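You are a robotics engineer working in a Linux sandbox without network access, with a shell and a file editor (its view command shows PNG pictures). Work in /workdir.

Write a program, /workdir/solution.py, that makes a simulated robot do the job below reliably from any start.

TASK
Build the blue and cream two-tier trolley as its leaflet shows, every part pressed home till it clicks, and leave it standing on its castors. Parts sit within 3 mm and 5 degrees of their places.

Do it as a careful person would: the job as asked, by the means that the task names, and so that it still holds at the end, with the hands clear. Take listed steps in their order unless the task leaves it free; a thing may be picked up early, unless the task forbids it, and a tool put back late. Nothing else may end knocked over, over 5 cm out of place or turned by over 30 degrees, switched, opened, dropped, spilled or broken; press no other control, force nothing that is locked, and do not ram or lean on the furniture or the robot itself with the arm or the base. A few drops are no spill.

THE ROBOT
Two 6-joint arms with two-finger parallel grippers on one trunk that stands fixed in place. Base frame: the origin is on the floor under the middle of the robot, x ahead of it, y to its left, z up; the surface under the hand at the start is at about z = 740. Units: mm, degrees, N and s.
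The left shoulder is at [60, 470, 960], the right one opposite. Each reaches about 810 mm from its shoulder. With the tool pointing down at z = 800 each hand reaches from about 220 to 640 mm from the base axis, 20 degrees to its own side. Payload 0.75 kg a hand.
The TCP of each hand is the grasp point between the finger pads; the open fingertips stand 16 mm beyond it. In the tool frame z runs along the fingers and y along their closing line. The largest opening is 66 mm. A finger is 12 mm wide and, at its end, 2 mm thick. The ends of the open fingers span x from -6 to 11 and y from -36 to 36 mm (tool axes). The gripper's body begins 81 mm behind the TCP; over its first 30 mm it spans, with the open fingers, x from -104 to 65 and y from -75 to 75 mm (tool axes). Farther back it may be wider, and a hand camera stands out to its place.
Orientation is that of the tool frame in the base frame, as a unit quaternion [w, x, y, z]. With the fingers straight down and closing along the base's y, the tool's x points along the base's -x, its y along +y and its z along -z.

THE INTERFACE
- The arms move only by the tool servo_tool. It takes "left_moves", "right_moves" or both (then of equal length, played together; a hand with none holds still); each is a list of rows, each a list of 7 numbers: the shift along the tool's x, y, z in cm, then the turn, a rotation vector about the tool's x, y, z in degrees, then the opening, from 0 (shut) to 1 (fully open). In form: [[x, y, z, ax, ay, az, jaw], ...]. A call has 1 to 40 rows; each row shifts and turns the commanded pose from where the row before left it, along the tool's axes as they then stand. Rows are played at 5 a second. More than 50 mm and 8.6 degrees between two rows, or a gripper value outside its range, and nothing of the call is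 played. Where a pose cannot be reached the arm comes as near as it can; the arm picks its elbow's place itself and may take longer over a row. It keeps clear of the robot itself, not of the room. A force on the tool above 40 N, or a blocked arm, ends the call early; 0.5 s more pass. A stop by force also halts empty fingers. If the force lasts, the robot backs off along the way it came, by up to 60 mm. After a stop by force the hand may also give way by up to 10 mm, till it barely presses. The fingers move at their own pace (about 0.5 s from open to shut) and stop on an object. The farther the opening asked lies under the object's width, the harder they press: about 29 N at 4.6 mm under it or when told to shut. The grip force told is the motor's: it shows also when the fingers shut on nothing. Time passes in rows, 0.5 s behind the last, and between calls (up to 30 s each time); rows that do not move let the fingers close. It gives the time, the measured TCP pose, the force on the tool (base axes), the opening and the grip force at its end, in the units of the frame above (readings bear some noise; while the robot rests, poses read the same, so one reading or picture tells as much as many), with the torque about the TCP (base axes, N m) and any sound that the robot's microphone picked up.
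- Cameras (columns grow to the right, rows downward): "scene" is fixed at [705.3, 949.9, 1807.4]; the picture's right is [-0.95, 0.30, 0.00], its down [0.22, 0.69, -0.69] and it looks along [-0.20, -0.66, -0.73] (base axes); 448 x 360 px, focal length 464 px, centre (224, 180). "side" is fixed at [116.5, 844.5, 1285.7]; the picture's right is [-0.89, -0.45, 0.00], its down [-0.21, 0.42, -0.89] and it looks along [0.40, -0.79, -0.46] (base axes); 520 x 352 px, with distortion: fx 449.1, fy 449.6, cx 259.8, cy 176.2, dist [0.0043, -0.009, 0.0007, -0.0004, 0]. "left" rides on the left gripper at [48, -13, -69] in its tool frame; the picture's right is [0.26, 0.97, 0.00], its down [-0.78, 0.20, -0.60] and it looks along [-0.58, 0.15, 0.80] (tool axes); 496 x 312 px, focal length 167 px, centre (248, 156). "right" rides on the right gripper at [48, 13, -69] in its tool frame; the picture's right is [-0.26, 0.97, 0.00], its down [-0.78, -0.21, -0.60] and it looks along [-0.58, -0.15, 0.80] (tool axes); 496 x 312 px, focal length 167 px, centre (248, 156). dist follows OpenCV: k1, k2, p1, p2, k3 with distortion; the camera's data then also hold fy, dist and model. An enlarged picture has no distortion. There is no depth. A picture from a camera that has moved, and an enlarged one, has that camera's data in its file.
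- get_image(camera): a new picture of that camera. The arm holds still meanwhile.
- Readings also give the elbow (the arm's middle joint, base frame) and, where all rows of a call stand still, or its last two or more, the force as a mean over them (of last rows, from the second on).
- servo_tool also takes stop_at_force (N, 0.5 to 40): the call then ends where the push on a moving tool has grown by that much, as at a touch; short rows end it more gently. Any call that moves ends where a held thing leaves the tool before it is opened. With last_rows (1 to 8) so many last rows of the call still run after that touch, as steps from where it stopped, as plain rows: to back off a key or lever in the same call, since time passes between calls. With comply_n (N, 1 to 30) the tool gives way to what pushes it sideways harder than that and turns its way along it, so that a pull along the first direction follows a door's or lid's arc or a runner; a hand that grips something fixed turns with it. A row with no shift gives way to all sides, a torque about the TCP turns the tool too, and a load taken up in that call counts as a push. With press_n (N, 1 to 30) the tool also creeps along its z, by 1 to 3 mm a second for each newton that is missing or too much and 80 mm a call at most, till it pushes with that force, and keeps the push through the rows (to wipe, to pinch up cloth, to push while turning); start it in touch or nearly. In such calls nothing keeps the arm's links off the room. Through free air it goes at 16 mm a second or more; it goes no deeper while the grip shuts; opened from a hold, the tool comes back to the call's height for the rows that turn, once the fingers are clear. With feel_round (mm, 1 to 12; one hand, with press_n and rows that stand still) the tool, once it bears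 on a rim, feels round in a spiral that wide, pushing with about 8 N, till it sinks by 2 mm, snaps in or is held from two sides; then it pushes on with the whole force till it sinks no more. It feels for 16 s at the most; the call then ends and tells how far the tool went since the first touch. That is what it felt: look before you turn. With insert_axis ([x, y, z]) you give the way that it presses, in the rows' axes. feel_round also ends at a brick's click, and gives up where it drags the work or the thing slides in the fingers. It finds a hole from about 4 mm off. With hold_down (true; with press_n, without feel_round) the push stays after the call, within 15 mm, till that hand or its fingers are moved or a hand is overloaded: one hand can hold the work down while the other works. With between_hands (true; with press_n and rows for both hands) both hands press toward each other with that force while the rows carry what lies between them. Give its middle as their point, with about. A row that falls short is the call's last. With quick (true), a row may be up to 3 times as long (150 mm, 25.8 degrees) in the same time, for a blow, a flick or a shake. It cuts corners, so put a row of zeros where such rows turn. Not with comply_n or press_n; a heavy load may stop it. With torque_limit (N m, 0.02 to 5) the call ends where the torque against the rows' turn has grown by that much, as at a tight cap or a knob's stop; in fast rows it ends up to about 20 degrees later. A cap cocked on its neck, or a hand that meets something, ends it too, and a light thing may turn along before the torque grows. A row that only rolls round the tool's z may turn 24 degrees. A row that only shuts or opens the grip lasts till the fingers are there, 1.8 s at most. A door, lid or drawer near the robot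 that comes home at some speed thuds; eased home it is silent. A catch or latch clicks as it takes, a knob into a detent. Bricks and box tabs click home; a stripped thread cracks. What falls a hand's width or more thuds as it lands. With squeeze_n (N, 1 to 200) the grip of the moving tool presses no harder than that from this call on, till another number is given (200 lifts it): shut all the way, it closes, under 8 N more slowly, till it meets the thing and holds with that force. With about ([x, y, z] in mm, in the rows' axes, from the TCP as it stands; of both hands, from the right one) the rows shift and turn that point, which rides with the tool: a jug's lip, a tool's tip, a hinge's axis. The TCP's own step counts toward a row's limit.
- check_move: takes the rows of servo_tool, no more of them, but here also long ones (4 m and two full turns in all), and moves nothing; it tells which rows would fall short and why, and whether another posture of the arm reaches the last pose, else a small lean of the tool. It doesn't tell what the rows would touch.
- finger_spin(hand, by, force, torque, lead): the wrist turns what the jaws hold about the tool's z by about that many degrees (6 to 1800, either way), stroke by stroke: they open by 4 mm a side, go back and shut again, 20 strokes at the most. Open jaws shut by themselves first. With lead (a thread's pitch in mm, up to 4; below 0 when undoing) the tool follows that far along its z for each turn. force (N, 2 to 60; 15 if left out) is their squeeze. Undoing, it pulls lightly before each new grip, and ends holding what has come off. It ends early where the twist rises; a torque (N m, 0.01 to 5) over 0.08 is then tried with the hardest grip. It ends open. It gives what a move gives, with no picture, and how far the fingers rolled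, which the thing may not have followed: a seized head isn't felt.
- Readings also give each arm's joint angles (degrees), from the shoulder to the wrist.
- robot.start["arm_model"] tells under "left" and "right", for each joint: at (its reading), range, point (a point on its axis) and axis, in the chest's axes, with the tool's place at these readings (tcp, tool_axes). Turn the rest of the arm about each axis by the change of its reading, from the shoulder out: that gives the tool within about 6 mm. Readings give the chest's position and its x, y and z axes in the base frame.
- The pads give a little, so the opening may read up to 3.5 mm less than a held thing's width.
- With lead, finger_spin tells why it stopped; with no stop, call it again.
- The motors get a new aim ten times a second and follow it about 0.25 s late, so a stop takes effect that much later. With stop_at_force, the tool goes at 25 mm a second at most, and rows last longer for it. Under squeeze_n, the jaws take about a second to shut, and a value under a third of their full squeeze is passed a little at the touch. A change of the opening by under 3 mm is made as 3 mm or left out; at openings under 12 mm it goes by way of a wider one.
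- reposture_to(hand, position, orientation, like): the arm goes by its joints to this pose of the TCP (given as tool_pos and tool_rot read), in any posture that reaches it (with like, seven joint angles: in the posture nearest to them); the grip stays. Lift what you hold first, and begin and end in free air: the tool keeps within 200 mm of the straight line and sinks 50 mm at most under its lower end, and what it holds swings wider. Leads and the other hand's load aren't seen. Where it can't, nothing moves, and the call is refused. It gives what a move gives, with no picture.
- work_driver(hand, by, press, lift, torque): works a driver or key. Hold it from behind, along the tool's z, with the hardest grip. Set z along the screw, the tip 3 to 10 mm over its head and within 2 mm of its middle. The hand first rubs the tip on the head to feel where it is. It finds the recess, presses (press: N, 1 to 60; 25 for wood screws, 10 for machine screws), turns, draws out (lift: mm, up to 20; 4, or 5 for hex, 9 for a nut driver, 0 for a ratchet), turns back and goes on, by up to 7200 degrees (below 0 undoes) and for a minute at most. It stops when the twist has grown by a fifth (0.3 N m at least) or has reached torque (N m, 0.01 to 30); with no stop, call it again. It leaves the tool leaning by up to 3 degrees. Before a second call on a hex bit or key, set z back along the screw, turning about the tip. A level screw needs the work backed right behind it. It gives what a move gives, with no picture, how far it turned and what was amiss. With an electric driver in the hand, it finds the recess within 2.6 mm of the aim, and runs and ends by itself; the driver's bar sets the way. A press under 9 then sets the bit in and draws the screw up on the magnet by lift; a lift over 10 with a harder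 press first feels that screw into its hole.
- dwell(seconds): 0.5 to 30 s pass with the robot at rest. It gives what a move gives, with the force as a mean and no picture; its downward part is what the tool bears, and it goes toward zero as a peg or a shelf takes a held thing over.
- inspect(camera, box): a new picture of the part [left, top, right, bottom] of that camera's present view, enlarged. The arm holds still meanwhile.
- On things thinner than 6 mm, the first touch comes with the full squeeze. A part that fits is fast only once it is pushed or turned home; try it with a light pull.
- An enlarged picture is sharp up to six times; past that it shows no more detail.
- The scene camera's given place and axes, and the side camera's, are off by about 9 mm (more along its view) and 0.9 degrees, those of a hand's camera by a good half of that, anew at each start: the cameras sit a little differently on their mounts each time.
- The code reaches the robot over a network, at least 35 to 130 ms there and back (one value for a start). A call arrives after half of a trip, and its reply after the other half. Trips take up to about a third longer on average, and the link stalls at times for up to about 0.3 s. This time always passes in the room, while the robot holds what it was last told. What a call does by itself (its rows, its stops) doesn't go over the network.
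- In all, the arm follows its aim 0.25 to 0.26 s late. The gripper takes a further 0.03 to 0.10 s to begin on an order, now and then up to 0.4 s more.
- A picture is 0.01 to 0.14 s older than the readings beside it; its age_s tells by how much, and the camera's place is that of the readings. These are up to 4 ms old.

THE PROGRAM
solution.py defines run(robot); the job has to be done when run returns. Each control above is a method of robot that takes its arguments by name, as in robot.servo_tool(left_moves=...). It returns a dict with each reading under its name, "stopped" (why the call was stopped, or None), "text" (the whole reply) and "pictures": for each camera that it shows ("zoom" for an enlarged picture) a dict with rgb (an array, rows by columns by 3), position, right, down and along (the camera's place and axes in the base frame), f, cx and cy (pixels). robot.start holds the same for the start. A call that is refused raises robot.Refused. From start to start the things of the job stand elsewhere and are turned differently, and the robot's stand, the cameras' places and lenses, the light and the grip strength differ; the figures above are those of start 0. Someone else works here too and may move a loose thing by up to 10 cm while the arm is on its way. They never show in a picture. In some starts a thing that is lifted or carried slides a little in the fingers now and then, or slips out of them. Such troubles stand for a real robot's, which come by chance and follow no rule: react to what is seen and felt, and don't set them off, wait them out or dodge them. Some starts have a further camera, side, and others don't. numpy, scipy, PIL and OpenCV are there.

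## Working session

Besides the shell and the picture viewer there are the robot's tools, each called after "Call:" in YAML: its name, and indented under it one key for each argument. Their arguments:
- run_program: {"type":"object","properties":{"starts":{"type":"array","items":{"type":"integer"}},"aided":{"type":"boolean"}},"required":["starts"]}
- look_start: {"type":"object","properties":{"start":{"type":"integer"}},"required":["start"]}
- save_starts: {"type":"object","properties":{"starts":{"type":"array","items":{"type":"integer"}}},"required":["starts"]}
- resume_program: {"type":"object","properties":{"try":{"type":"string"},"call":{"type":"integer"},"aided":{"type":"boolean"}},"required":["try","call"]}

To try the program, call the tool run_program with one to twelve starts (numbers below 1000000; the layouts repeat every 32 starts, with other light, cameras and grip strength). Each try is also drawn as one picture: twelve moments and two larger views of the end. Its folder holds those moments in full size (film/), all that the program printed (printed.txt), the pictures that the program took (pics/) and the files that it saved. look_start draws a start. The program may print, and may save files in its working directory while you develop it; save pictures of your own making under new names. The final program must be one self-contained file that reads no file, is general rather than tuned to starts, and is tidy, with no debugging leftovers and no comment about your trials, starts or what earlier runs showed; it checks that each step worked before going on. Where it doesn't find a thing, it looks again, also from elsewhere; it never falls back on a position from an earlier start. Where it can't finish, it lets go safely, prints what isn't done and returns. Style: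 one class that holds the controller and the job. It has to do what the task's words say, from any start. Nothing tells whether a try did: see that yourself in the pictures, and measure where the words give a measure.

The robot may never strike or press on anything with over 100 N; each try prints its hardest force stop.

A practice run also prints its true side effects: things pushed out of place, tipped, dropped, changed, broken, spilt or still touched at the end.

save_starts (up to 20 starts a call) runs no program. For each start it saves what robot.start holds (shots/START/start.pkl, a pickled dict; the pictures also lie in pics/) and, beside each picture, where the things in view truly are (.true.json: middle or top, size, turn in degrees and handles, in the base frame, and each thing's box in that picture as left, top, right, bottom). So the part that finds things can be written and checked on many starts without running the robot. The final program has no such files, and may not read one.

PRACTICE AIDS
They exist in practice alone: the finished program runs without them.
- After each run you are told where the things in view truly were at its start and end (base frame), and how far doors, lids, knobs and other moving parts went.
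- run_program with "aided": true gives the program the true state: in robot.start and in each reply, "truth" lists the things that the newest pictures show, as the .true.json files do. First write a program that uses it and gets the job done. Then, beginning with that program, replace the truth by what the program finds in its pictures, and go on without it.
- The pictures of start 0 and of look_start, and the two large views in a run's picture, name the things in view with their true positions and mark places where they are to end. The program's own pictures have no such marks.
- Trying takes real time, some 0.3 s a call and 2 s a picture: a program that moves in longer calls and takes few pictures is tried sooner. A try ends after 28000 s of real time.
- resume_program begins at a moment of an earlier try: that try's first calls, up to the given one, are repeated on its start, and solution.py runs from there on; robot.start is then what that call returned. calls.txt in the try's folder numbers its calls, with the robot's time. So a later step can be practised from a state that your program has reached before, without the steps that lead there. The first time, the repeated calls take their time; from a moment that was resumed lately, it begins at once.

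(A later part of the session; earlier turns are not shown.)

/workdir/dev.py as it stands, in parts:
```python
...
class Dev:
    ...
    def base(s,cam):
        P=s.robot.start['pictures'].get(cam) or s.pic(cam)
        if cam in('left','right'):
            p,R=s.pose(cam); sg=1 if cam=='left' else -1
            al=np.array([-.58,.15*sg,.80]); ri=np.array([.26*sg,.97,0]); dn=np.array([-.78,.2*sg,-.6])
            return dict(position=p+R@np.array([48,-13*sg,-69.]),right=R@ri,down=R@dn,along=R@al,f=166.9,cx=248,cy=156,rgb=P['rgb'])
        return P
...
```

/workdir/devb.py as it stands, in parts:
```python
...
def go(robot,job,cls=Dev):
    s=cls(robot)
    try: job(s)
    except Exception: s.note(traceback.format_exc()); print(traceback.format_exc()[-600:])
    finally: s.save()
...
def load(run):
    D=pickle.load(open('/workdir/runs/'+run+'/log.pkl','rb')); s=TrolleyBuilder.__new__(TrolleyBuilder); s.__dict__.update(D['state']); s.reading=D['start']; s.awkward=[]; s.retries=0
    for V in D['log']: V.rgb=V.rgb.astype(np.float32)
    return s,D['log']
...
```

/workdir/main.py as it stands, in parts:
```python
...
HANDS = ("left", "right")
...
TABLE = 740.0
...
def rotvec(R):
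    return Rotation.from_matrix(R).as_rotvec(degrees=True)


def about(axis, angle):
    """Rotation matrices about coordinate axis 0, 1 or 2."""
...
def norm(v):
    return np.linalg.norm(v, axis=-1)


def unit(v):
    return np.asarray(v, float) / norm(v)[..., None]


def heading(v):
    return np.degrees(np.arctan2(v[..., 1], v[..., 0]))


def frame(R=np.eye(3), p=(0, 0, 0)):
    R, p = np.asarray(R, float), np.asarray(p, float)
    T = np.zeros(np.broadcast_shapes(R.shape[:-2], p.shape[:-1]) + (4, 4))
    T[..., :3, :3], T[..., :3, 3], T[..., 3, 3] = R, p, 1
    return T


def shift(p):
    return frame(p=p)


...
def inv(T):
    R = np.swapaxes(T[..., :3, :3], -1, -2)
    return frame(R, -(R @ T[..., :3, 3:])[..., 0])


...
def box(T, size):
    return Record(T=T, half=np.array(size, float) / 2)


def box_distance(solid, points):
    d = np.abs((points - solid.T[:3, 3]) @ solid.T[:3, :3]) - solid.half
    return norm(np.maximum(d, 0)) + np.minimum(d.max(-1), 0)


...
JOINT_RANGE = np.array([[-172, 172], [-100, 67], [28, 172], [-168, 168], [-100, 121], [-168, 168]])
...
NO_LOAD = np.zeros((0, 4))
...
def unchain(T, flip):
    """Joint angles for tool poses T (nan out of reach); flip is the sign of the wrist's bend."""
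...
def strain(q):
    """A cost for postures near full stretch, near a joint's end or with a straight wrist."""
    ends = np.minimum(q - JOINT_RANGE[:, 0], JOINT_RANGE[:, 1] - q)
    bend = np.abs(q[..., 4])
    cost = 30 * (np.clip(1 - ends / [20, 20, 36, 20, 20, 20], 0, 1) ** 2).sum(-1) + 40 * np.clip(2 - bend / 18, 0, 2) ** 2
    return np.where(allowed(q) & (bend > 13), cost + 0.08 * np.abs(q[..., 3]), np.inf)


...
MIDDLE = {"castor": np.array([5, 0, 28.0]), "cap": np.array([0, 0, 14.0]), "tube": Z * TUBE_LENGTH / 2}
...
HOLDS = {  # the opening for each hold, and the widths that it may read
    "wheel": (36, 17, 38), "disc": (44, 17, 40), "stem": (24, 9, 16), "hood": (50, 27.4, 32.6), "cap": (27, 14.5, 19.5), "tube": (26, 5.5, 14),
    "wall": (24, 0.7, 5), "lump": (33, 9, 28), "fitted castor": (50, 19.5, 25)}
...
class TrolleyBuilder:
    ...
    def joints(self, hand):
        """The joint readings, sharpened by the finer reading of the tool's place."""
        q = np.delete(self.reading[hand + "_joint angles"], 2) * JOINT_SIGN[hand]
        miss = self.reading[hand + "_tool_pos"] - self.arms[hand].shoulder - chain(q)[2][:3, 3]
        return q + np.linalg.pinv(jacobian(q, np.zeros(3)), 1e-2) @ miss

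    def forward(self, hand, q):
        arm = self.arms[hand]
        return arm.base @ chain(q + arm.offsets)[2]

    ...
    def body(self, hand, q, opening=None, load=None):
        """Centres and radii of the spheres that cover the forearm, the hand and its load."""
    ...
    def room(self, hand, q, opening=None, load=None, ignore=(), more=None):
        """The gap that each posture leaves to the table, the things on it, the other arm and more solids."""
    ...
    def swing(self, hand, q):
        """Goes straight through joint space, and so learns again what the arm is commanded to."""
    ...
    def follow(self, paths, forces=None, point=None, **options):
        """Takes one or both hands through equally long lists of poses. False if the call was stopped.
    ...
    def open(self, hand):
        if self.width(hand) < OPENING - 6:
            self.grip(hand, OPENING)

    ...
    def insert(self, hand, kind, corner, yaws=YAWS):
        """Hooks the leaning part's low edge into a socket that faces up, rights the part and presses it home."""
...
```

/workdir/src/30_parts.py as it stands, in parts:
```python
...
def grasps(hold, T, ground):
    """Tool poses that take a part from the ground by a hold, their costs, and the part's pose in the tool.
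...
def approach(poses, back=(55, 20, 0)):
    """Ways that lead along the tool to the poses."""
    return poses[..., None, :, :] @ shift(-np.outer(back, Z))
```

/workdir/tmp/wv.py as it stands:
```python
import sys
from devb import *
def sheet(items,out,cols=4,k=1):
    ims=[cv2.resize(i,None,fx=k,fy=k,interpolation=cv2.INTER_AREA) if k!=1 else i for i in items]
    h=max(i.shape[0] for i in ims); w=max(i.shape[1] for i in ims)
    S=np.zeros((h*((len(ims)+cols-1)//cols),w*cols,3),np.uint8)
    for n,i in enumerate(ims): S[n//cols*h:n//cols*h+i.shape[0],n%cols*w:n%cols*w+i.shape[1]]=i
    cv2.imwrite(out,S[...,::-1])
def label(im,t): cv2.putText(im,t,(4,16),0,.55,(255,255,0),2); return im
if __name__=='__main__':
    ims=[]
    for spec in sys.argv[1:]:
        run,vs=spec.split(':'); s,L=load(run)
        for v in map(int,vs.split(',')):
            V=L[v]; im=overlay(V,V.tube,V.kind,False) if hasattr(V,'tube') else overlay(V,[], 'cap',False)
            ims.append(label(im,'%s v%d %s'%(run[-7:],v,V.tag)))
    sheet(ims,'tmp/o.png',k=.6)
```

```bash
cd /workdir && ./py tmp/wv.py 062_start29:58,59,89,90 && sed -n 1,239p src/10_math.py | grep -nE "def |^[A-Z_, ]+ =" ; sed -n '/^def hand_spheres/,/^def hands_gap/p;/^def strain/,/^def [a-z]/p;/^def allowed/,/^def [a-z]/p' src/10_math.py
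```

```text
15:X, Y, Z = np.eye(3)
16:HANDS = ("left", "right")
17:SIDE = {"left": 1, "right": -1}
18:OTHER = {"left": "right", "right": "left"}
19:TABLE = 740.0
24:def rot(vector):
28:def rotvec(R):
32:def about(axis, angle):
35:    R = np.zeros(np.shape(angle) + (3, 3))
44:def norm(v):
48:def unit(v):
52:def heading(v):
56:def frame(R=np.eye(3), p=(0, 0, 0)):
58:    T = np.zeros(np.broadcast_shapes(R.shape[:-2], p.shape[:-1]) + (4, 4))
63:def shift(p):
67:def turn(axis, angle):
71:def twist(x):
75:def inv(T):
76:    R = np.swapaxes(T[..., :3, :3], -1, -2)
80:def place(T, points):
87:def between(A, B, n):
90:    R = rot(s * rotvec(B[:3, :3] @ A[:3, :3].T)) @ A[:3, :3]
94:def squared(R):
99:def flat(xy, z=0.0):
103:def grid(*values):
108:def box(T, size):
112:def box_distance(solid, points):
117:def fit(residual, x, weights, scales, step=0.02):
122:        J = np.array([residual(x + d) - r for d in step * np.eye(len(x))]) / step
130:UPPER_ARM, FOREARM, HAND = np.array([59.55, 0, 300]), 300.0, 199.75
131:JOINT_RANGE = np.array([[-172, 172], [-100, 67], [28, 172], [-168, 168], [-100, 121], [-168, 168]])
132:JOINT_SIGN = {"left": np.array([-1, 1, 1, -1, 1, -1]), "right": np.ones(6)}
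133:SAG = np.array([0, 0.158, 0.17, 1.3, 1.1, 0])            # degrees per N m of own weight
134:GIVE = np.array([1.33, 0.21, 0.23, 3.0, 1.3, 3.0])       # degrees per N m of load
135:FRICTION = np.array([0.22, 0.25, 0.27, 0.1, 0.07, 0.26])  # degrees by which a joint trails,
136:DRAG = np.array([0, 0.064, 0.055, 0, 0, 0])               # and how many more per N m
137:STILL = np.array([0.015, 0.015, 0.025, 0.03, 0.02, 0.1])  # steps too small to turn a joint round for
138:REACH = 596.0  # of the wrist
139:OPENING = 66.0
140:NO_LOAD = np.zeros((0, 4))
141:PLATFORM = (410, 2000, 1690)  # what the arms stand on, as a box round the origin
142:IMAGE_SIZE = np.array([496, 312])
145:def chain(q):
151:    R = forearm @ about(2, q[..., 3]) @ about(1, q[..., 4]) @ about(2, q[..., 5])
155:def unchain(T, flip):
157:    R = T[..., :3, :3]
167:    M = np.swapaxes(about(2, q1) @ about(1, q2 + q3), -1, -2) @ R
174:def allowed(q):
178:def strain(q):
186:def weight_torque(q):
198:def jacobian(q, point):
204:def torques(q, point, force):
209:def command_for(q, sense, load=0):
215:def camera_mount(hand):
221:def pointing(yaw, tilt, roll=0):
226:def hand_spheres(hand, opening):
def allowed(q):
    return ((q > JOINT_RANGE[:, 0]) & (q < JOINT_RANGE[:, 1])).all(-1)


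def strain(q):
def strain(q):
    """A cost for postures near full stretch, near a joint's end or with a straight wrist."""
    ends = np.minimum(q - JOINT_RANGE[:, 0], JOINT_RANGE[:, 1] - q)
    bend = np.abs(q[..., 4])
    cost = 30 * (np.clip(1 - ends / [20, 20, 36, 20, 20, 20], 0, 1) ** 2).sum(-1) + 40 * np.clip(2 - bend / 18, 0, 2) ** 2
    return np.where(allowed(q) & (bend > 13), cost + 0.08 * np.abs(q[..., 3]), np.inf)


def weight_torque(q):
def hand_spheres(hand, opening):
    """Spheres (x, y, z, radius) that cover the gripper, with a margin that grows from the tips."""
    spheres = []
    for z, side in product((15, 11, 6, 0, -8, -18, -30, -44, -60), (1, -1)):
        radius = np.interp(z, [-60, -30, 0, 15], [13, 10.5, 3.2, 1.2])
        low, high = np.interp(z, [-60, -30, 15], [-24, -18, -2.5]), np.interp(z, [-60, -30, 15], [31, 20, 9.5])
        y = side * (opening / 2 + radius + 0.05 * (16 - z))
        for x in np.linspace(low + radius, high - radius, 3):
            spheres.append([x, y, z, radius + 0.04 * (15 - z)])
    spheres += [[x, y, -96, 29] for x, y in product((-13, 13), (-54, -27, 0, 27, 54))]
    spheres += [[50, y - 13 * SIDE[hand], -82, 24] for y in (-10, 10)]
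    spheres += [[-55, 0, -114, 33], [-84, 0, -118, 33], [0, 0, -135, 40], [0, 0, -170, 40]]
    return np.array(spheres)
```

View /workdir/shots/29/pics/000_scene.png

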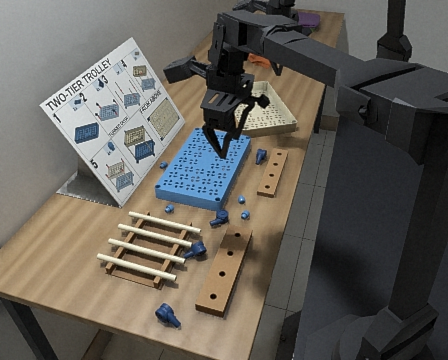

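```bash
cd /workdir && cat > tmp/g29.py <<'E'
import sys
from devb import *
import importlib
s,L=load('062_start29')
sys.argv=['x']
def why(s,hand,q,opening=None,load=None,ignore=()):
    c,r=s.body(hand,np.atleast_2d(q),opening,load); out=[]
    S=dict(s.solids); S['table']=box(shift([500,0,TABLE-503]),[3000,3000,1000])
    for n,b in S.items():
        if n not in ignore: d=box_distance(b,c)-r; i=np.unravel_index(d.argmin(),d.shape); out.append((round(float(d.min()),1),n,int(i[1]),int(i[0])))
    return sorted(out)[:2]
for v in (60,90,130):
    s.solids=dict(L[v].solids)
    for h in HANDS: s.arms[h].load=NO_LOAD
    for n in list(s.solids):
        if n.startswith('part') and norm(s.solids[n].T[:2,3]-[620,-14])<20: del s.solids[n]
    z=unit(np.array([-0.27,-0.96,0])); T=frame(about(2,heading(z))@about(1,90),[619.7,-14.2,749.1])@shift(-MIDDLE['cap'])
    print(v,s.solids['blue'].T[:3,3])
    for hand in HANDS:
      for hold in ('cap','lump'):
        poses,cost,inside=grasps(hold,T,TABLE); ways=approach(poses); arm=s.arms[hand]
        q=np.concatenate([unchain(inv(arm.base)@ways,f)-arm.offsets for f in(1,-1)])
        c=np.tile(cost,2)+strain(q).max(1); ok=np.isfinite(c)
        g=np.array([s.room(hand,x,opening=HOLDS[hold][0],ignore=['arm']).min() for x in q[ok][:1500]])
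        print(' ',hand,hold,len(q),(~np.isnan(q).any((1,2))).sum(),ok.sum(),len(g) and (g.max(),why(s,hand,q[ok][g.argmax()],HOLDS[hold][0]),np.concatenate([poses,poses])[ok][g.argmax()][:3,2]))
E
./py tmp/g29.py
```

```text
60 [495.11 -40.14 757.  ]
  left cap 720 0 0 0
  left lump 8280 444 0 0
  right cap 720 54 0 0
  right lump 8280 740 47 (np.float64(-13.215510595156847), [(-13.2, 'blue', 64, 2), (4.5, 'table', 5, 2)], array([ 0.52,  0.5 , -0.7 ]))
90 [444.15  -7.43 757.  ]
  left cap 720 0 0 0
  left lump 8280 444 0 0
  right cap 720 54 0 0
  right lump 8280 740 47 (np.float64(-10.3304730414707), [(-10.3, 'blue', 65, 1), (4.5, 'table', 2, 2)], array([ 0.43,  0.64, -0.63]))
130 [436.57  -5.34 757.  ]
  left cap 720 0 0 0
  left lump 8280 444 0 0
  right cap 720 54 0 0
  right lump 8280 740 47 (np.float64(-9.687464090669438), [(-9.7, 'blue', 65, 2), (2.0, 'blue castor 2', 64, 0)], array([ 0.52,  0.5 , -0.7 ]))
```

```bash
cd /workdir && cat >> tmp/g29.py <<'E'
print('-----')
hand='right'; arm=s.arms[hand]; print(arm.offsets, arm.base[:3,3], rotvec(arm.base[:3,:3]))
poses,cost,inside=grasps('lump',T,TABLE); ways=approach(poses)
q=np.concatenate([unchain(inv(arm.base)@ways,f)-arm.offsets for f in(1,-1)]); P=np.concatenate([poses,poses])
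c=np.tile(cost,2)+strain(q).max(1); ok=np.isfinite(c)
for x,p in zip(q[ok],P[ok]):
    print(x[-1].round(), 'tilt %.0f'%np.degrees(np.arccos(-p[2,2])), 'camlow' if p[2,0]<0 else 'motorlow', why(s,hand,x,33))
E
./py tmp/g29.py | sed -n '/-----/,$p'
```

```text
-----
[ 0.1  -0.01  0.4  -0.41 -1.39 -0.91] [  60.2  -468.78  961.29] [ 0.02 -0.09  0.  ]
[  44.   66.   52.  -54.   22. -100.] tilt 51 motorlow [(-39.4, 'blue', 67, 2), (-10.2, 'blue castor 2', 58, 1)]
[ 44.  66.  51. -51.  22.  77.] tilt 51 camlow [(-21.7, 'blue', 64, 2), (-9.0, 'blue castor 2', 59, 1)]
[  40.   65.   51.  -15.   19. -146.] tilt 46 motorlow [(-26.2, 'blue', 67, 2), (-10.8, 'blue castor 2', 58, 1)]
[ 40.  66.  49. -13.  21.  32.] tilt 46 camlow [(-12.8, 'blue', 64, 2), (-3.9, 'blue castor 2', 59, 1)]
[  43.   66.   53.  -50.   20. -118.] tilt 50 motorlow [(-41.7, 'blue', 67, 2), (-11.5, 'blue castor 2', 58, 1)]
[ 43.  67.  51. -46.  21.  58.] tilt 50 camlow [(-24.5, 'blue', 64, 2), (-6.0, 'blue castor 2', 59, 1)]
[ 44.  66.  57. -77.  18. -91.] tilt 55 motorlow [(-44.8, 'blue', 67, 2), (-18.2, 'table', 67, 2)]
[ 44.  66.  55. -72.  18.  84.] tilt 55 camlow [(-33.3, 'blue', 65, 2), (-14.0, 'blue castor 2', 59, 1)]
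[  40.   66.   50.  -13.   21. -162.] tilt 45 motorlow [(-28.4, 'blue', 67, 2), (-12.9, 'blue castor 2', 67, 1)]
[  43.   67.   48.  -34.   25. -148.] tilt 46 motorlow [(-26.2, 'blue', 67, 2), (-6.1, 'blue castor 2', 67, 2)]
[ 40.  67.  48. -12.  22.  16.] tilt 45 camlow [(-15.8, 'blue', 65, 2), (4.9, 'table', 2, 2)]
[38. 66. 49. 14. 21. -3.] tilt 46 camlow [(-9.7, 'blue', 65, 2), (2.0, 'blue castor 2', 64, 0)]
[  43.   65.   54.  -51.   18. -131.] tilt 51 motorlow [(-39.4, 'blue', 67, 2), (-8.1, 'blue castor 2', 67, 2)]
[ 43.  66.  52. -47.  19.  45.] tilt 51 camlow [(-26.2, 'blue', 65, 2), (4.5, 'table', 2, 2)]
[ 38.  66.  50.  15.  21. 163.] tilt 45 motorlow [(-37.1, 'blue castor 2', 67, 1), (-28.4, 'blue', 67, 2)]
[ 35.  67.  48.  35.  26. 149.] tilt 46 motorlow [(-42.7, 'blue castor 2', 67, 1), (-26.2, 'blue', 67, 2)]
[ 38.  67.  48.  13.  22. -16.] tilt 45 camlow [(-14.0, 'blue', 65, 2), (-6.2, 'blue castor 2', 64, 0)]
[ 40.  66.  49. -13.  21.   3.] tilt 46 camlow [(-17.5, 'blue', 65, 2), (2.0, 'blue castor 2', 64, 0)]
[ 35.  65.  54.  53.  19. 132.] tilt 51 motorlow [(-39.4, 'blue', 67, 2), (-38.5, 'blue castor 2', 67, 1)]
[ 35.  66.  52.  49.  20. -44.] tilt 51 camlow [(-21.8, 'blue castor 2', 64, 0), (-14.6, 'blue', 65, 2)]
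[ 37.  65.  51.  17.  19. 147.] tilt 46 motorlow [(-47.8, 'blue castor 2', 67, 1), (-26.2, 'blue', 67, 2)]
[ 38.  66.  49.  15.  21. -32.] tilt 46 camlow [(-10.6, 'blue castor 2', 64, 0), (-10.5, 'blue', 65, 2)]
[ 35.  66.  52.  51.  21. 119.] tilt 50 motorlow [(-39.7, 'blue castor 2', 66, 1), (-30.3, 'blue', 67, 2)]
[ 35.  67.  50.  48.  22. -57.] tilt 50 camlow [(-24.6, 'blue castor 2', 64, 0), (-10.1, 'blue', 65, 1)]
[34. 66. 57. 77. 18. 93.] tilt 55 motorlow [(-42.0, 'blue castor 2', 66, 1), (-30.9, 'blue', 67, 2)]
[ 34.  66.  55.  73.  18. -83.] tilt 55 camlow [(-32.9, 'blue castor 2', 64, 0), (-19.0, 'blue', 65, 1)]
[ 34.  66.  52.  55.  22. 101.] tilt 51 motorlow [(-31.0, 'blue castor 2', 67, 1), (-11.6, 'blue', 67, 1)]
[ 34.  67.  51.  52.  23. -75.] tilt 51 camlow [(-26.9, 'blue castor 2', 65, 0), (-4.6, 'blue', 65, 1)]
[ 44.  66.  52. 126. -19.  80.] tilt 51 motorlow [(-39.4, 'blue', 67, 2), (-10.2, 'blue castor 2', 58, 1)]
[  44.   66.   51.  129.  -20. -103.] tilt 51 camlow [(-21.7, 'blue', 64, 2), (-9.0, 'blue castor 2', 59, 1)]
[ 43.  66.  53. 130. -18.  62.] tilt 50 motorlow [(-41.7, 'blue', 67, 2), (-11.5, 'blue castor 2', 58, 1)]
[  43.   67.   51.  134.  -19. -122.] tilt 50 camlow [(-24.5, 'blue', 64, 2), (-6.0, 'blue castor 2', 59, 1)]
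[ 44.  66.  57. 103. -15.  89.] tilt 55 motorlow [(-44.8, 'blue', 67, 2), (-18.2, 'table', 67, 2)]
[ 44.  66.  55. 108. -15. -96.] tilt 55 camlow [(-33.3, 'blue', 65, 2), (-14.0, 'blue castor 2', 59, 1)]
[ 43.  67.  48. 146. -23.  32.] tilt 46 motorlow [(-26.2, 'blue', 67, 2), (-6.1, 'blue castor 2', 67, 2)]
[ 43.  65.  54. 129. -15.  49.] tilt 51 motorlow [(-39.4, 'blue', 67, 2), (-8.1, 'blue castor 2', 67, 2)]
[  43.   66.   52.  133.  -16. -135.] tilt 51 camlow [(-26.2, 'blue', 65, 2), (4.5, 'table', 2, 2)]
[  35.   67.   48. -145.  -23.  -31.] tilt 46 motorlow [(-42.7, 'blue castor 2', 67, 1), (-26.2, 'blue', 67, 2)]
[  38.   67.   48. -167.  -20.  164.] tilt 45 camlow [(-14.0, 'blue', 65, 2), (-6.2, 'blue castor 2', 64, 0)]
[  35.   65.   54. -127.  -16.  -48.] tilt 51 motorlow [(-39.4, 'blue', 67, 2), (-38.5, 'blue castor 2', 67, 1)]
[  35.   66.   52. -131.  -17.  136.] tilt 51 camlow [(-21.8, 'blue castor 2', 64, 0), (-14.6, 'blue', 65, 2)]
[  35.   66.   52. -129.  -18.  -61.] tilt 50 motorlow [(-39.7, 'blue castor 2', 66, 1), (-30.3, 'blue', 67, 2)]
[  35.   67.   50. -132.  -19.  123.] tilt 50 camlow [(-24.6, 'blue castor 2', 64, 0), (-10.1, 'blue', 65, 1)]
[  34.   66.   57. -103.  -15.  -87.] tilt 55 motorlow [(-42.0, 'blue castor 2', 66, 1), (-30.9, 'blue', 67, 2)]
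[  34.   66.   55. -107.  -16.   97.] tilt 55 camlow [(-32.9, 'blue castor 2', 64, 0), (-19.0, 'blue', 65, 1)]
[  34.   66.   52. -125.  -20.  -79.] tilt 51 motorlow [(-31.0, 'blue castor 2', 67, 1), (-11.6, 'blue', 67, 1)]
[  34.   67.   51. -128.  -20.  105.] tilt 51 camlow [(-26.9, 'blue castor 2', 65, 0), (-4.6, 'blue', 65, 1)]
```

```bash
cd /workdir && ./py - <<'E'
from devb import *
S=pickle.load(open('shots/29/start.pkl','rb'))
for h in HANDS:
    m=S['arm_model'][h]; print(h,m['range'],m['at'])
# highest q2 seen in plays
import glob
best=[]
for d in sorted(glob.glob('runs/06[12]_start*')):
    D=pickle.load(open(d+'/log.pkl','rb'))
    for p in D['plays']: best.append((p[6][1],p[5][-1][1],p[6][2],d[-12:],p[0],p[1]))
best.sort(reverse=True)
for b in best[:8]: print(b)
E
sed -n 128,213p src/10_math.py
```

```text
left [[-175.0, 175.0], [-104.0, 70.0], [0.0, 0.0], [2.0, 178.0], [-175.0, 175.0], [-105.0, 126.0], [-175.0, 175.0]] [40.35, 6.71, 0.0, 86.97, 0.0, 87.58, 40.1]
right [[-175.0, 175.0], [-104.0, 70.0], [0.0, 0.0], [2.0, 178.0], [-175.0, 175.0], [-105.0, 126.0], [-175.0, 175.0]] [52.39, 19.05, 0.0, 67.31, 0.04, 94.89, 52.05]
(np.float64(66.88794059038547), np.float64(65.82015570223619), np.float64(42.40359005468223), '/061_start24', 365, '<genexpr>/creep')
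(np.float64(66.87834492539547), np.float64(65.81981534673412), np.float64(42.37182983046002), '/061_start24', 366, '<genexpr>/creep')
(np.float64(66.81770651756057), np.float64(65.81973481324933), np.float64(42.502311930657044), '/061_start24', 364, '<genexpr>/creep')
(np.float64(66.76817499513913), np.float64(65.82021393542202), np.float64(42.58449601864264), '/061_start24', 363, '<genexpr>/creep')
(np.float64(66.54119848916007), np.float64(65.75244428893548), np.float64(42.94813943097738), '/061_start24', 362, '<genexpr>/creep')
(np.float64(66.52714546532135), np.float64(65.68035279321481), np.float64(42.95843312746082), '/061_start24', 361, 'glide/settle')
(np.float64(65.8062958926934), np.float64(65.05111872125207), np.float64(41.08965106492255), '/061_start24', 143, '<genexpr>/creep')
(np.float64(65.7950057146007), np.float64(65.05054310025417), np.float64(41.068179426871986), '/061_start24', 144, '<genexpr>/creep')
# ---------------------------------------------------------------- the arms

UPPER_ARM, FOREARM, HAND = np.array([59.55, 0, 300]), 300.0, 199.75
JOINT_RANGE = np.array([[-172, 172], [-100, 67], [28, 172], [-168, 168], [-100, 121], [-168, 168]])
JOINT_SIGN = {"left": np.array([-1, 1, 1, -1, 1, -1]), "right": np.ones(6)}
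SAG = np.array([0, 0.158, 0.17, 1.3, 1.1, 0])            # degrees per N m of own weight
GIVE = np.array([1.33, 0.21, 0.23, 3.0, 1.3, 3.0])       # degrees per N m of load
FRICTION = np.array([0.22, 0.25, 0.27, 0.1, 0.07, 0.26])  # degrees by which a joint trails,
DRAG = np.array([0, 0.064, 0.055, 0, 0, 0])               # and how many more per N m
STILL = np.array([0.015, 0.015, 0.025, 0.03, 0.02, 0.1])  # steps too small to turn a joint round for
REACH = 596.0  # of the wrist
OPENING = 66.0
NO_LOAD = np.zeros((0, 4))
PLATFORM = (410, 2000, 1690)  # what the arms stand on, as a box round the origin
IMAGE_SIZE = np.array([496, 312])


def chain(q):
    """Elbow, wrist and tool pose from the shoulder, for joint angles q."""
    base = about(2, q[..., 0])
    elbow = base @ about(1, q[..., 1]) @ UPPER_ARM
    forearm = base @ about(1, q[..., 1] + q[..., 2])
    wrist = elbow + FOREARM * forearm[..., 2]
    R = forearm @ about(2, q[..., 3]) @ about(1, q[..., 4]) @ about(2, q[..., 5])
    return elbow, wrist, frame(R, wrist + HAND * R[..., 2])


def unchain(T, flip):
    """Joint angles for tool poses T (nan out of reach); flip is the sign of the wrist's bend."""
    R = T[..., :3, :3]
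    wrist = T[..., :3, 3] - HAND * R[..., 2]
    upper, far = norm(UPPER_ARM), norm(wrist)
    crank = np.degrees(np.arctan2(UPPER_ARM[0], UPPER_ARM[2]))
    with np.errstate(invalid="ignore"):
        bend = np.arccos((far ** 2 - upper ** 2 - FOREARM ** 2) / (2 * upper * FOREARM))
        rise = np.arccos((far ** 2 + upper ** 2 - FOREARM ** 2) / (2 * upper * far))
    q1 = heading(wrist)
    q2 = np.degrees(np.arctan2(norm(wrist[..., :2]), wrist[..., 2]) - rise) - crank
    q3 = np.degrees(bend) + crank
    M = np.swapaxes(about(2, q1) @ about(1, q2 + q3), -1, -2) @ R
    q4 = heading(flip * M[..., :2, 2])
    q5 = np.degrees(np.arctan2(flip * norm(M[..., :2, 2]), M[..., 2, 2]))
    q6 = np.degrees(np.arctan2(flip * M[..., 2, 1], -flip * M[..., 2, 0]))
    return np.stack([q1, q2, q3, q4, q5, q6], -1)


def allowed(q):
    return ((q > JOINT_RANGE[:, 0]) & (q < JOINT_RANGE[:, 1])).all(-1)


def strain(q):
    """A cost for postures near full stretch, near a joint's end or with a straight wrist."""
    ends = np.minimum(q - JOINT_RANGE[:, 0], JOINT_RANGE[:, 1] - q)
    bend = np.abs(q[..., 4])
    cost = 30 * (np.clip(1 - ends / [20, 20, 36, 20, 20, 20], 0, 1) ** 2).sum(-1) + 40 * np.clip(2 - bend / 18, 0, 2) ** 2
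    return np.where(allowed(q) & (bend > 13), cost + 0.08 * np.abs(q[..., 3]), np.inf)


def weight_torque(q):
    """What the arm's own weight asks of each joint, in N m."""
    elbow, wrist, T = chain(q)
    pitch = about(2, q[..., 0])[..., 1]
    bend = (about(2, q[..., 0]) @ about(1, q[..., 1] + q[..., 2]) @ about(2, q[..., 3]))[..., 1]
    hand = 53 * T[..., :3, 2]
    forearm = hand + 1.2 * (wrist - elbow)
    moments = [0 * hand, forearm + 2.01 * elbow, forearm, hand, hand, 0 * hand]
    axes = [pitch, pitch, pitch, unit(wrist - elbow), bend, bend]
    return np.stack([9.81e-3 * (np.cross(Z, m) * a).sum(-1) for m, a in zip(moments, axes)], -1)


def jacobian(q, point):
    """How a point of the tool moves with each joint, in mm per degree."""
    p = place(chain(q + np.r_[np.zeros((1, 6)), 0.01 * np.eye(6)])[2], point)
    return (p[1:] - p[0]).T / 0.01


def torques(q, point, force):
    """What the joints must add, in N m, for a point of the tool to exert a force."""
    return np.degrees(force @ jacobian(q, point)) / 1000


def command_for(q, sense, load=0):
    """What the joints must be told so that, moving in that sense, they reach q and exert a load."""
    weight = weight_torque(q)
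    return q - SAG * weight + GIVE * load + sense * (FRICTION + DRAG * np.abs(load - weight))
```

```bash
cd /workdir && cp -r src src_062 && cp solution.py tmp/wrapper.py && cat > solution.py <<'E'
import sys; sys.path.insert(0,'/workdir')
from devb import *
import main
def job(s):
    main.JOINT_RANGE[1,1]=75
    h='left'
    q=np.array([50,40,60,0,30,0.]); s.swing(h,np.array([10,10,80,0,60,0.])); s.swing(h,q)
    for q2 in (64,67,68,69,69.5,70,70.5):
        q=np.array([50,q2,42,0,28,0.])
        try: r=s.swing(h,q)
        except s.robot.Refused as e: r=str(e)
        print('swing',q2,r,s.joints(h),s.arms[h].command)
    s.swing(h,np.array([50,62,42,0,28,0.]))
    for q2 in (65,67,68,69,69.5,70,70.5,71.5):
        r=s.follow({h:[s.forward(h,np.array([50,q2,42,0,28,0.]))]})
        print('follow',q2,r,s.joints(h),s.arms[h].command,[l for l in s.reading['text'].split('\n') if not l.startswith(('left','right','chest','t:'))])
def run(robot): go(robot,job,Dev)
E
```

```text
(no output)
```

Call:
run_program:
  starts: [29]

```text
start 29: the program ran to its end; ended at 21 s after 18 calls; force stops 0; side effects: none; picture: runs/064_start29/film.png
truly, at the start (base frame, mm): blue trolley tray middle [500.0, -40.0, 757.0], turned -90.0 degrees; blue castor middle [435.0, 264.0, 747.0], turned -67.0 degrees; blue castor middle [411.0, 157.0, 752.0], turned 134.0 degrees; blue castor middle [397.0, 421.0, 749.0], turned 162.0 degrees; blue castor middle [370.0, -110.0, 749.0], turned 84.0 degrees; cream tube middle [520.0, 336.0, 762.0], turned -91.0 degrees; cream tube middle [520.0, 291.0, 762.0], turned -91.0 degrees; cream tube middle [522.0, 244.0, 762.0], turned -91.0 degrees; cream tube middle [518.0, 201.0, 762.0], turned -91.0 degrees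; cream trolley tray middle [448.0, -388.0, 757.0], turned 122.0 degrees; blue end cap middle [618.0, -12.0, 749.0], turned 76.0 degrees; blue end cap middle [372.0, 58.0, 749.0], turned -63.0 degrees; blue end cap middle [531.0, 143.0, 749.0], turned 68.0 degrees; blue end cap middle [349.0, 108.0, 749.0], turned 74.0 degrees; first blue castor wheel middle [414.0, 248.0, 759.0], turned to 27.2 degrees (shut 0.0, open 360.0); first blue castor swivel middle [418.0, 251.0, 756.0], turned to -0.3 degrees (shut 0.0, open 360.0)
truly, at the end (base frame, mm): blue trolley tray middle [500.0, -40.0, 757.0], turned -90.0 degrees; blue castor middle [435.0, 264.0, 747.0], turned -67.0 degrees; blue castor middle [411.0, 157.0, 752.0], turned 134.0 degrees; blue castor middle [397.0, 421.0, 749.0], turned 162.0 degrees; blue castor middle [370.0, -110.0, 749.0], turned 84.0 degrees; cream tube middle [520.0, 336.0, 762.0], turned -91.0 degrees; cream tube middle [520.0, 291.0, 762.0], turned -91.0 degrees; cream tube middle [522.0, 244.0, 762.0], turned -91.0 degrees; cream tube middle [518.0, 201.0, 762.0], turned -91.0 degrees; cream trolley tray middle [448.0, -388.0, 757.0], turned 122.0 degrees; blue end cap middle [618.0, -12.0, 749.0], turned 76.0 degrees; blue end cap middle [372.0, 58.0, 749.0], turned -63.0 degrees; blue end cap middle [531.0, 143.0, 749.0], turned 68.0 degrees; blue end cap middle [349.0, 108.0, 749.0], turned 74.0 degrees; fourth blue castor wheel middle [368.0, -138.0, 756.0], turned to -2.8 degrees (shut 0.0, open 360.0); fourth blue castor swivel middle [368.0, -132.0, 755.0], turned to 0.3 degrees (shut 0.0, open 360.0)
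truly, parts that move: first blue castor wheel turns from 0 (shut) to 360 (open) degrees: 27.2 at the start, 27.2 to 27.2 on the way, 27.2 at the end; first blue castor swivel turns from 0 (shut) to 360 (open) degrees: -0.3 at the start, -0.3 to -0.3 on the way, -0.3 at the end; fourth blue castor wheel turns from 0 (shut) to 360 (open) degrees: -2.8 at the start, -2.8 to -2.8 on the way, -2.8 at the end; fourth blue castor swivel turns from 0 (shut) to 360 (open) degrees: 0.3 at the start, 0.3 to 0.3 on the way, 0.3 at the end
swing 64 True [50.07 63.89 42.14  0.3  28.06  0.1 ] [49.8  63.35 40.88 -0.09 27.52  0.23]
swing 67 True [50.04 67.06 41.75 -0.2  27.95 -0.1 ] [49.95 66.35 41.16 -0.08 27.6  -0.08]
swing 68 True [50.02 67.84 42.12 -0.2  27.64  0.4 ] [49.97 67.35 41.7   0.06 27.63  0.08]
swing 69 True [50.03 69.1  41.99  0.6  28.09 -0.5 ] [49.98 68.35 41.2   0.06 27.68 -0.23]
swing 69.5 True [50.03 69.36 42.08 -0.5  27.77  0.4 ] [49.98 68.74 41.4  -0.1  27.61  0.24]
swing 70 True [50.02 70.13 42.   -0.4  28.22  0.4 ] [49.98 69.33 41.27  0.09 27.68 -0.23]
swing 70.5 True [50.03 70.18 42.08 -0.3  27.39  0.4 ] [49.98 69.71 41.39  0.09 27.59 -0.23]
follow 65 True [50.   65.   42.53 -1.   27.22  1.2 ] [49.74 64.13 42.24 -0.31 27.13  0.66] []
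follow 67 True [50.01 66.59 42.4   0.7  27.91 -0.7 ] [49.74 66.13 40.77  0.9  28.06 -1.06] []
follow 68 True [49.97 68.44 41.01  0.3  28.72 -0.6 ] [49.73 67.54 40.38 -0.01 28.17  0.16] []
follow 69 True [49.98 68.79 42.75 -0.7  27.24  1.1 ] [50.2  68.1  42.33 -0.3  27.31  0.76] []
follow 69.5 True [50.03 69.37 41.96  0.2  28.25  0.1 ] [50.22 68.81 40.64  0.6  28.21 -0.86] []
follow 70 True [50.02 70.02 42.4   0.4  27.49 -0.9 ] [49.75 69.44 41.62  0.2  27.82 -0.96] []
follow 70.5 True [50.02 70.09 42.15  0.   28.17  0.  ] [49.73 69.92 40.29 -0.21 28.48  0.46] []
follow 71.5 True [50.01 70.41 42.14  0.   27.66  0.2 ] [49.71 71.33 40.15 -0.21 28.18  0.46] []
```

```bash
cd /workdir && cp tmp/wrapper.py solution.py && sed -i 's/\[-100, 67\]/[-100, 69.3]/' src/10_math.py && ./mk.sh && ./py tmp/g29.py | sed -n '1,/-----/p'; for r in 062_start53 061_start21 061_start23; do echo == $r; grep -nE "grasps|TROUBLE|STOPPED|took|castor block|last look" runs/$r/notes.txt | grep -B7 -A3 -E "met something|STOPPED" | cut -c1-170 | head -40; done
```

```text
60 [495.11 -40.14 757.  ]
  left cap 720 0 0 0
  left lump 8280 444 0 0
  right cap 720 54 2 (np.float64(-40.69385865294954), [(-40.7, 'blue', 67, 2), (-3.7, 'table', 67, 2)], array([ 0.35,  0.69, -0.64]))
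  right lump 8280 740 93 (np.float64(-6.547141346331921), [(-6.5, 'blue', 32, 2), (4.4, 'table', 5, 2)], array([ 0.53,  0.39, -0.75]))
90 [444.15  -7.43 757.  ]
  left cap 720 0 0 0
  left lump 8280 444 0 0
  right cap 720 54 2 (np.float64(-5.248252287619927), [(-5.2, 'blue', 67, 2), (-3.7, 'table', 67, 2)], array([ 0.35,  0.69, -0.64]))
  right lump 8280 740 93 (np.float64(-3.1286174650938783), [(-3.1, 'blue', 64, 2), (4.4, 'table', 5, 2)], array([ 0.46,  0.47, -0.75]))
130 [436.57  -5.34 757.  ]
  left cap 720 0 0 0
  left lump 8280 444 0 0
  right cap 720 54 2 (np.float64(-16.390428573527014), [(-16.4, 'blue castor 2', 67, 1), (-3.7, 'table', 67, 2)], array([ 0.35,  0.69, -0.64]))
  right lump 8280 740 93 (np.float64(-0.9678547749443034), [(-1.0, 'blue', 65, 2), (4.4, 'table', 5, 2)], array([ 0.46,  0.47, -0.75]))
-----
== 062_start53
113:[558 t760 v123] grasps [339.03  46.17 749.45] left [('left', 'cap', 8), ('left', 'lump', 66), ('right', 'cap', 18), ('right', 'lump', 82)]
114:[562 t767 v124] last look cap 0.72 0.84 8.48 [-55.97  45.91  77.41  -4.69  56.7   99.42]
115:[564 t772 v124] took cap [16.5]
119:[581 t795 v127] grasps [441.04 139.1  754.98] left []
120:[581 t795 v127] grasps [441.04 139.1  754.98] left []
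121:[581 t795 v127] grasps [441.04 139.1  754.98] left [('left', 'wheel', 57)]
122:[585 t802 v128] last look castor 0.9 0.95 57.08 [-35.91  45.93  77.33 -13.79  59.06  19.86]
123:[586 t805 v128] TROUBLE the fingers met something
138:[686 t926 v157] grasps [444.81 139.27 755.45] left []
139:[686 t926 v157] grasps [444.81 139.27 755.45] left [('left', 'wheel', 177)]
140:[690 t933 v158] last look castor 0.89 0.99 177.15 [ -32.52   48.37   73.62  -20.85   65.55 -147.35]
141:[694 t939 v158] STOPPED servo_tool stopped in row 3 (left hand): the force on the tool passed its limit at 40 N (the readings are from after the stop); the commanded 
143:[695 t941 v158] took wheel [29.6]
148:[716 t972 v161] grasps [469.18 339.56 753.58] right [('left', 'wheel', 5)]
149:[720 t977 v162] last look castor -0.26 0.04 155.05 [-17.03  34.42 100.78  -4.67  44.98 -78.34]
== 061_start21
96:[446 t622 v90] grasps [339.19  45.91 749.57] left [('left', 'cap', 5), ('left', 'lump', 66), ('right', 'cap', 13), ('right', 'lump', 79)]
97:[450 t628 v91] last look cap 0.82 0.98 5.12 [-55.98  45.82  77.52  -4.69  56.69 101.33]
98:[457 t638 v91] took cap [16.3]
102:[473 t661 v94] grasps [441.   139.78 755.63] left []
103:[473 t661 v94] grasps [441.   139.78 755.63] left []
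104:[473 t661 v94] grasps [441.   139.78 755.63] left [('left', 'wheel', 56)]
105:[477 t668 v95] last look castor 0.86 0.86 56.71 [-35.84  45.78  77.56 -13.79  59.09  21.54]
106:[478 t671 v95] TROUBLE the fingers met something
122:[588 t806 v127] grasps [445.51 140.32 755.37] left []
123:[588 t806 v127] grasps [445.51 140.32 755.37] left [('left', 'wheel', 171)]
124:[592 t812 v128] last look castor 0.9 0.99 171.1 [-32.51  48.58  73.26 -21.57  64.53  29.27]
125:[599 t822 v128] took wheel [31.1]
130:[620 t852 v131] grasps [465.58 336.35 755.09] right [('left', 'wheel', 3), ('left', 'stem', 11)]
131:[624 t858 v132] last look castor 0.87 0.95 153.52 [-17.56  33.79 101.62  -4.72  44.8  -74.46]
132:[631 t868 v132] took wheel [22.4]
136:[654 t903 v136] last look castor 0.89 0.92 15.07 [ 67.11  48.29  75.99 -23.63  44.55  60.72]
137:[657 t909 v136] took stem [10.7]
139:[658 t909 v136] STOPPED servo_tool stopped in row 10 (right hand): the held thing left the tool; the commanded pose is now the measured one
141:[658 t912 v136] TROUBLE the load slipped out of the right hand
150:[726 t992 v155] grasps [374.54  10.34 754.95] right [('left', 'wheel', 33), ('right', 'wheel', 34)]
151:[730 t998 v156] last look castor 0.85 0.87 34.01 [ 60.    55.71  58.08  -7.2   60.   -56.58]
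--
156:[755 t1034 v159] grasps [ 489.3  -260.28  753.51] right [('right', 'wheel', 7), ('right', 'stem', 8)]
157:[759 t1041 v160] last look castor 0.88 0.99 7.5 [ 28.02  41.5   86.3   -2.41  52.68 -76.31]
158:[766 t1051 v160] took wheel [22.4]
162:[789 t1084 v164] last look castor 0.9 0.99 13.68 [ 24.66  41.36  95.19 -21.56  69.58 -28.14]
163:[796 t1094 v164] took stem [10.5]
177:[847 t1170 v171] last look castor 0.85 0.96 33.55 [ -2.18  56.2   59.44 -23.88  75.13 142.86]
178:[854 t1181 v171] took stem [10.5]
180:[855 t1181 v171] STOPPED servo_tool stopped in row 10 (left hand): the held thing left the tool; the commanded pose is now the measured one
182:[855 t1184 v171] TROUBLE the load slipped out of the left hand
191:[929 t1274 v191] last look castor 0.87 0.95 57.8 [  0.22  60.19  50.67 -17.79  79.4  -25.58]
192:[936 t1285 v191] took stem [10.9]
== 061_start23
73:[339 t469 v72] last look cap 0.75 0.98 26.22 [-54.39  51.72  69.93 -21.79  39.69  62.9 ]
74:[342 t475 v72] took cap [16.4]
78:[359 t501 v75] grasps [373.32 196.1  749.42] left [('left', 'cap', 24), ('left', 'lump', 97)]
79:[363 t507 v76] last look cap 0.51 0.69 24.45 [-46.29  29.11 137.68 -19.3  -31.22   7.07]
80:[370 t518 v76] took cap [16.6]
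87:[389 t547 v79] grasps [291.44 122.03 755.11] right [('left', 'wheel', 64), ('left', 'stem', 24), ('right', 'wheel', 70)]
88:[393 t553 v80] last look castor 0.81 0.79 70.62 [ 63.65  57.01  57.12  19.37  48.04 -57.09]
89:[399 t562 v80] TROUBLE the fingers met something
101:[478 t663 v102] grasps [285.15 125.47 755.15] right [('left', 'wheel', 93), ('left', 'stem', 18)]
102:[483 t671 v103] last look castor 0.69 0.64 198.88 [-38.52  29.37 124.13 -71.82  34.72 132.63]
103:[486 t677 v103] took stem [10.6]
107:[509 t714 v107] last look castor 0.83 0.96 19.79 [ 60.1   39.49  93.58 -16.76  56.4  121.73]
108:[516 t725 v107] took stem [12.8]
110:[517 t725 v107] STOPPED servo_tool stopped in row 6 (right hand): the held thing left the tool; the commanded pose is now the measured one
112:[517 t727 v107] TROUBLE the load slipped out of the right hand
122:[601 t836 v130] last look castor 0.8 0.89 14.92 [ 60.83  39.39  95.5  -22.11  57.76 125.79]
123:[607 t846 v130] took stem [11.0]
```

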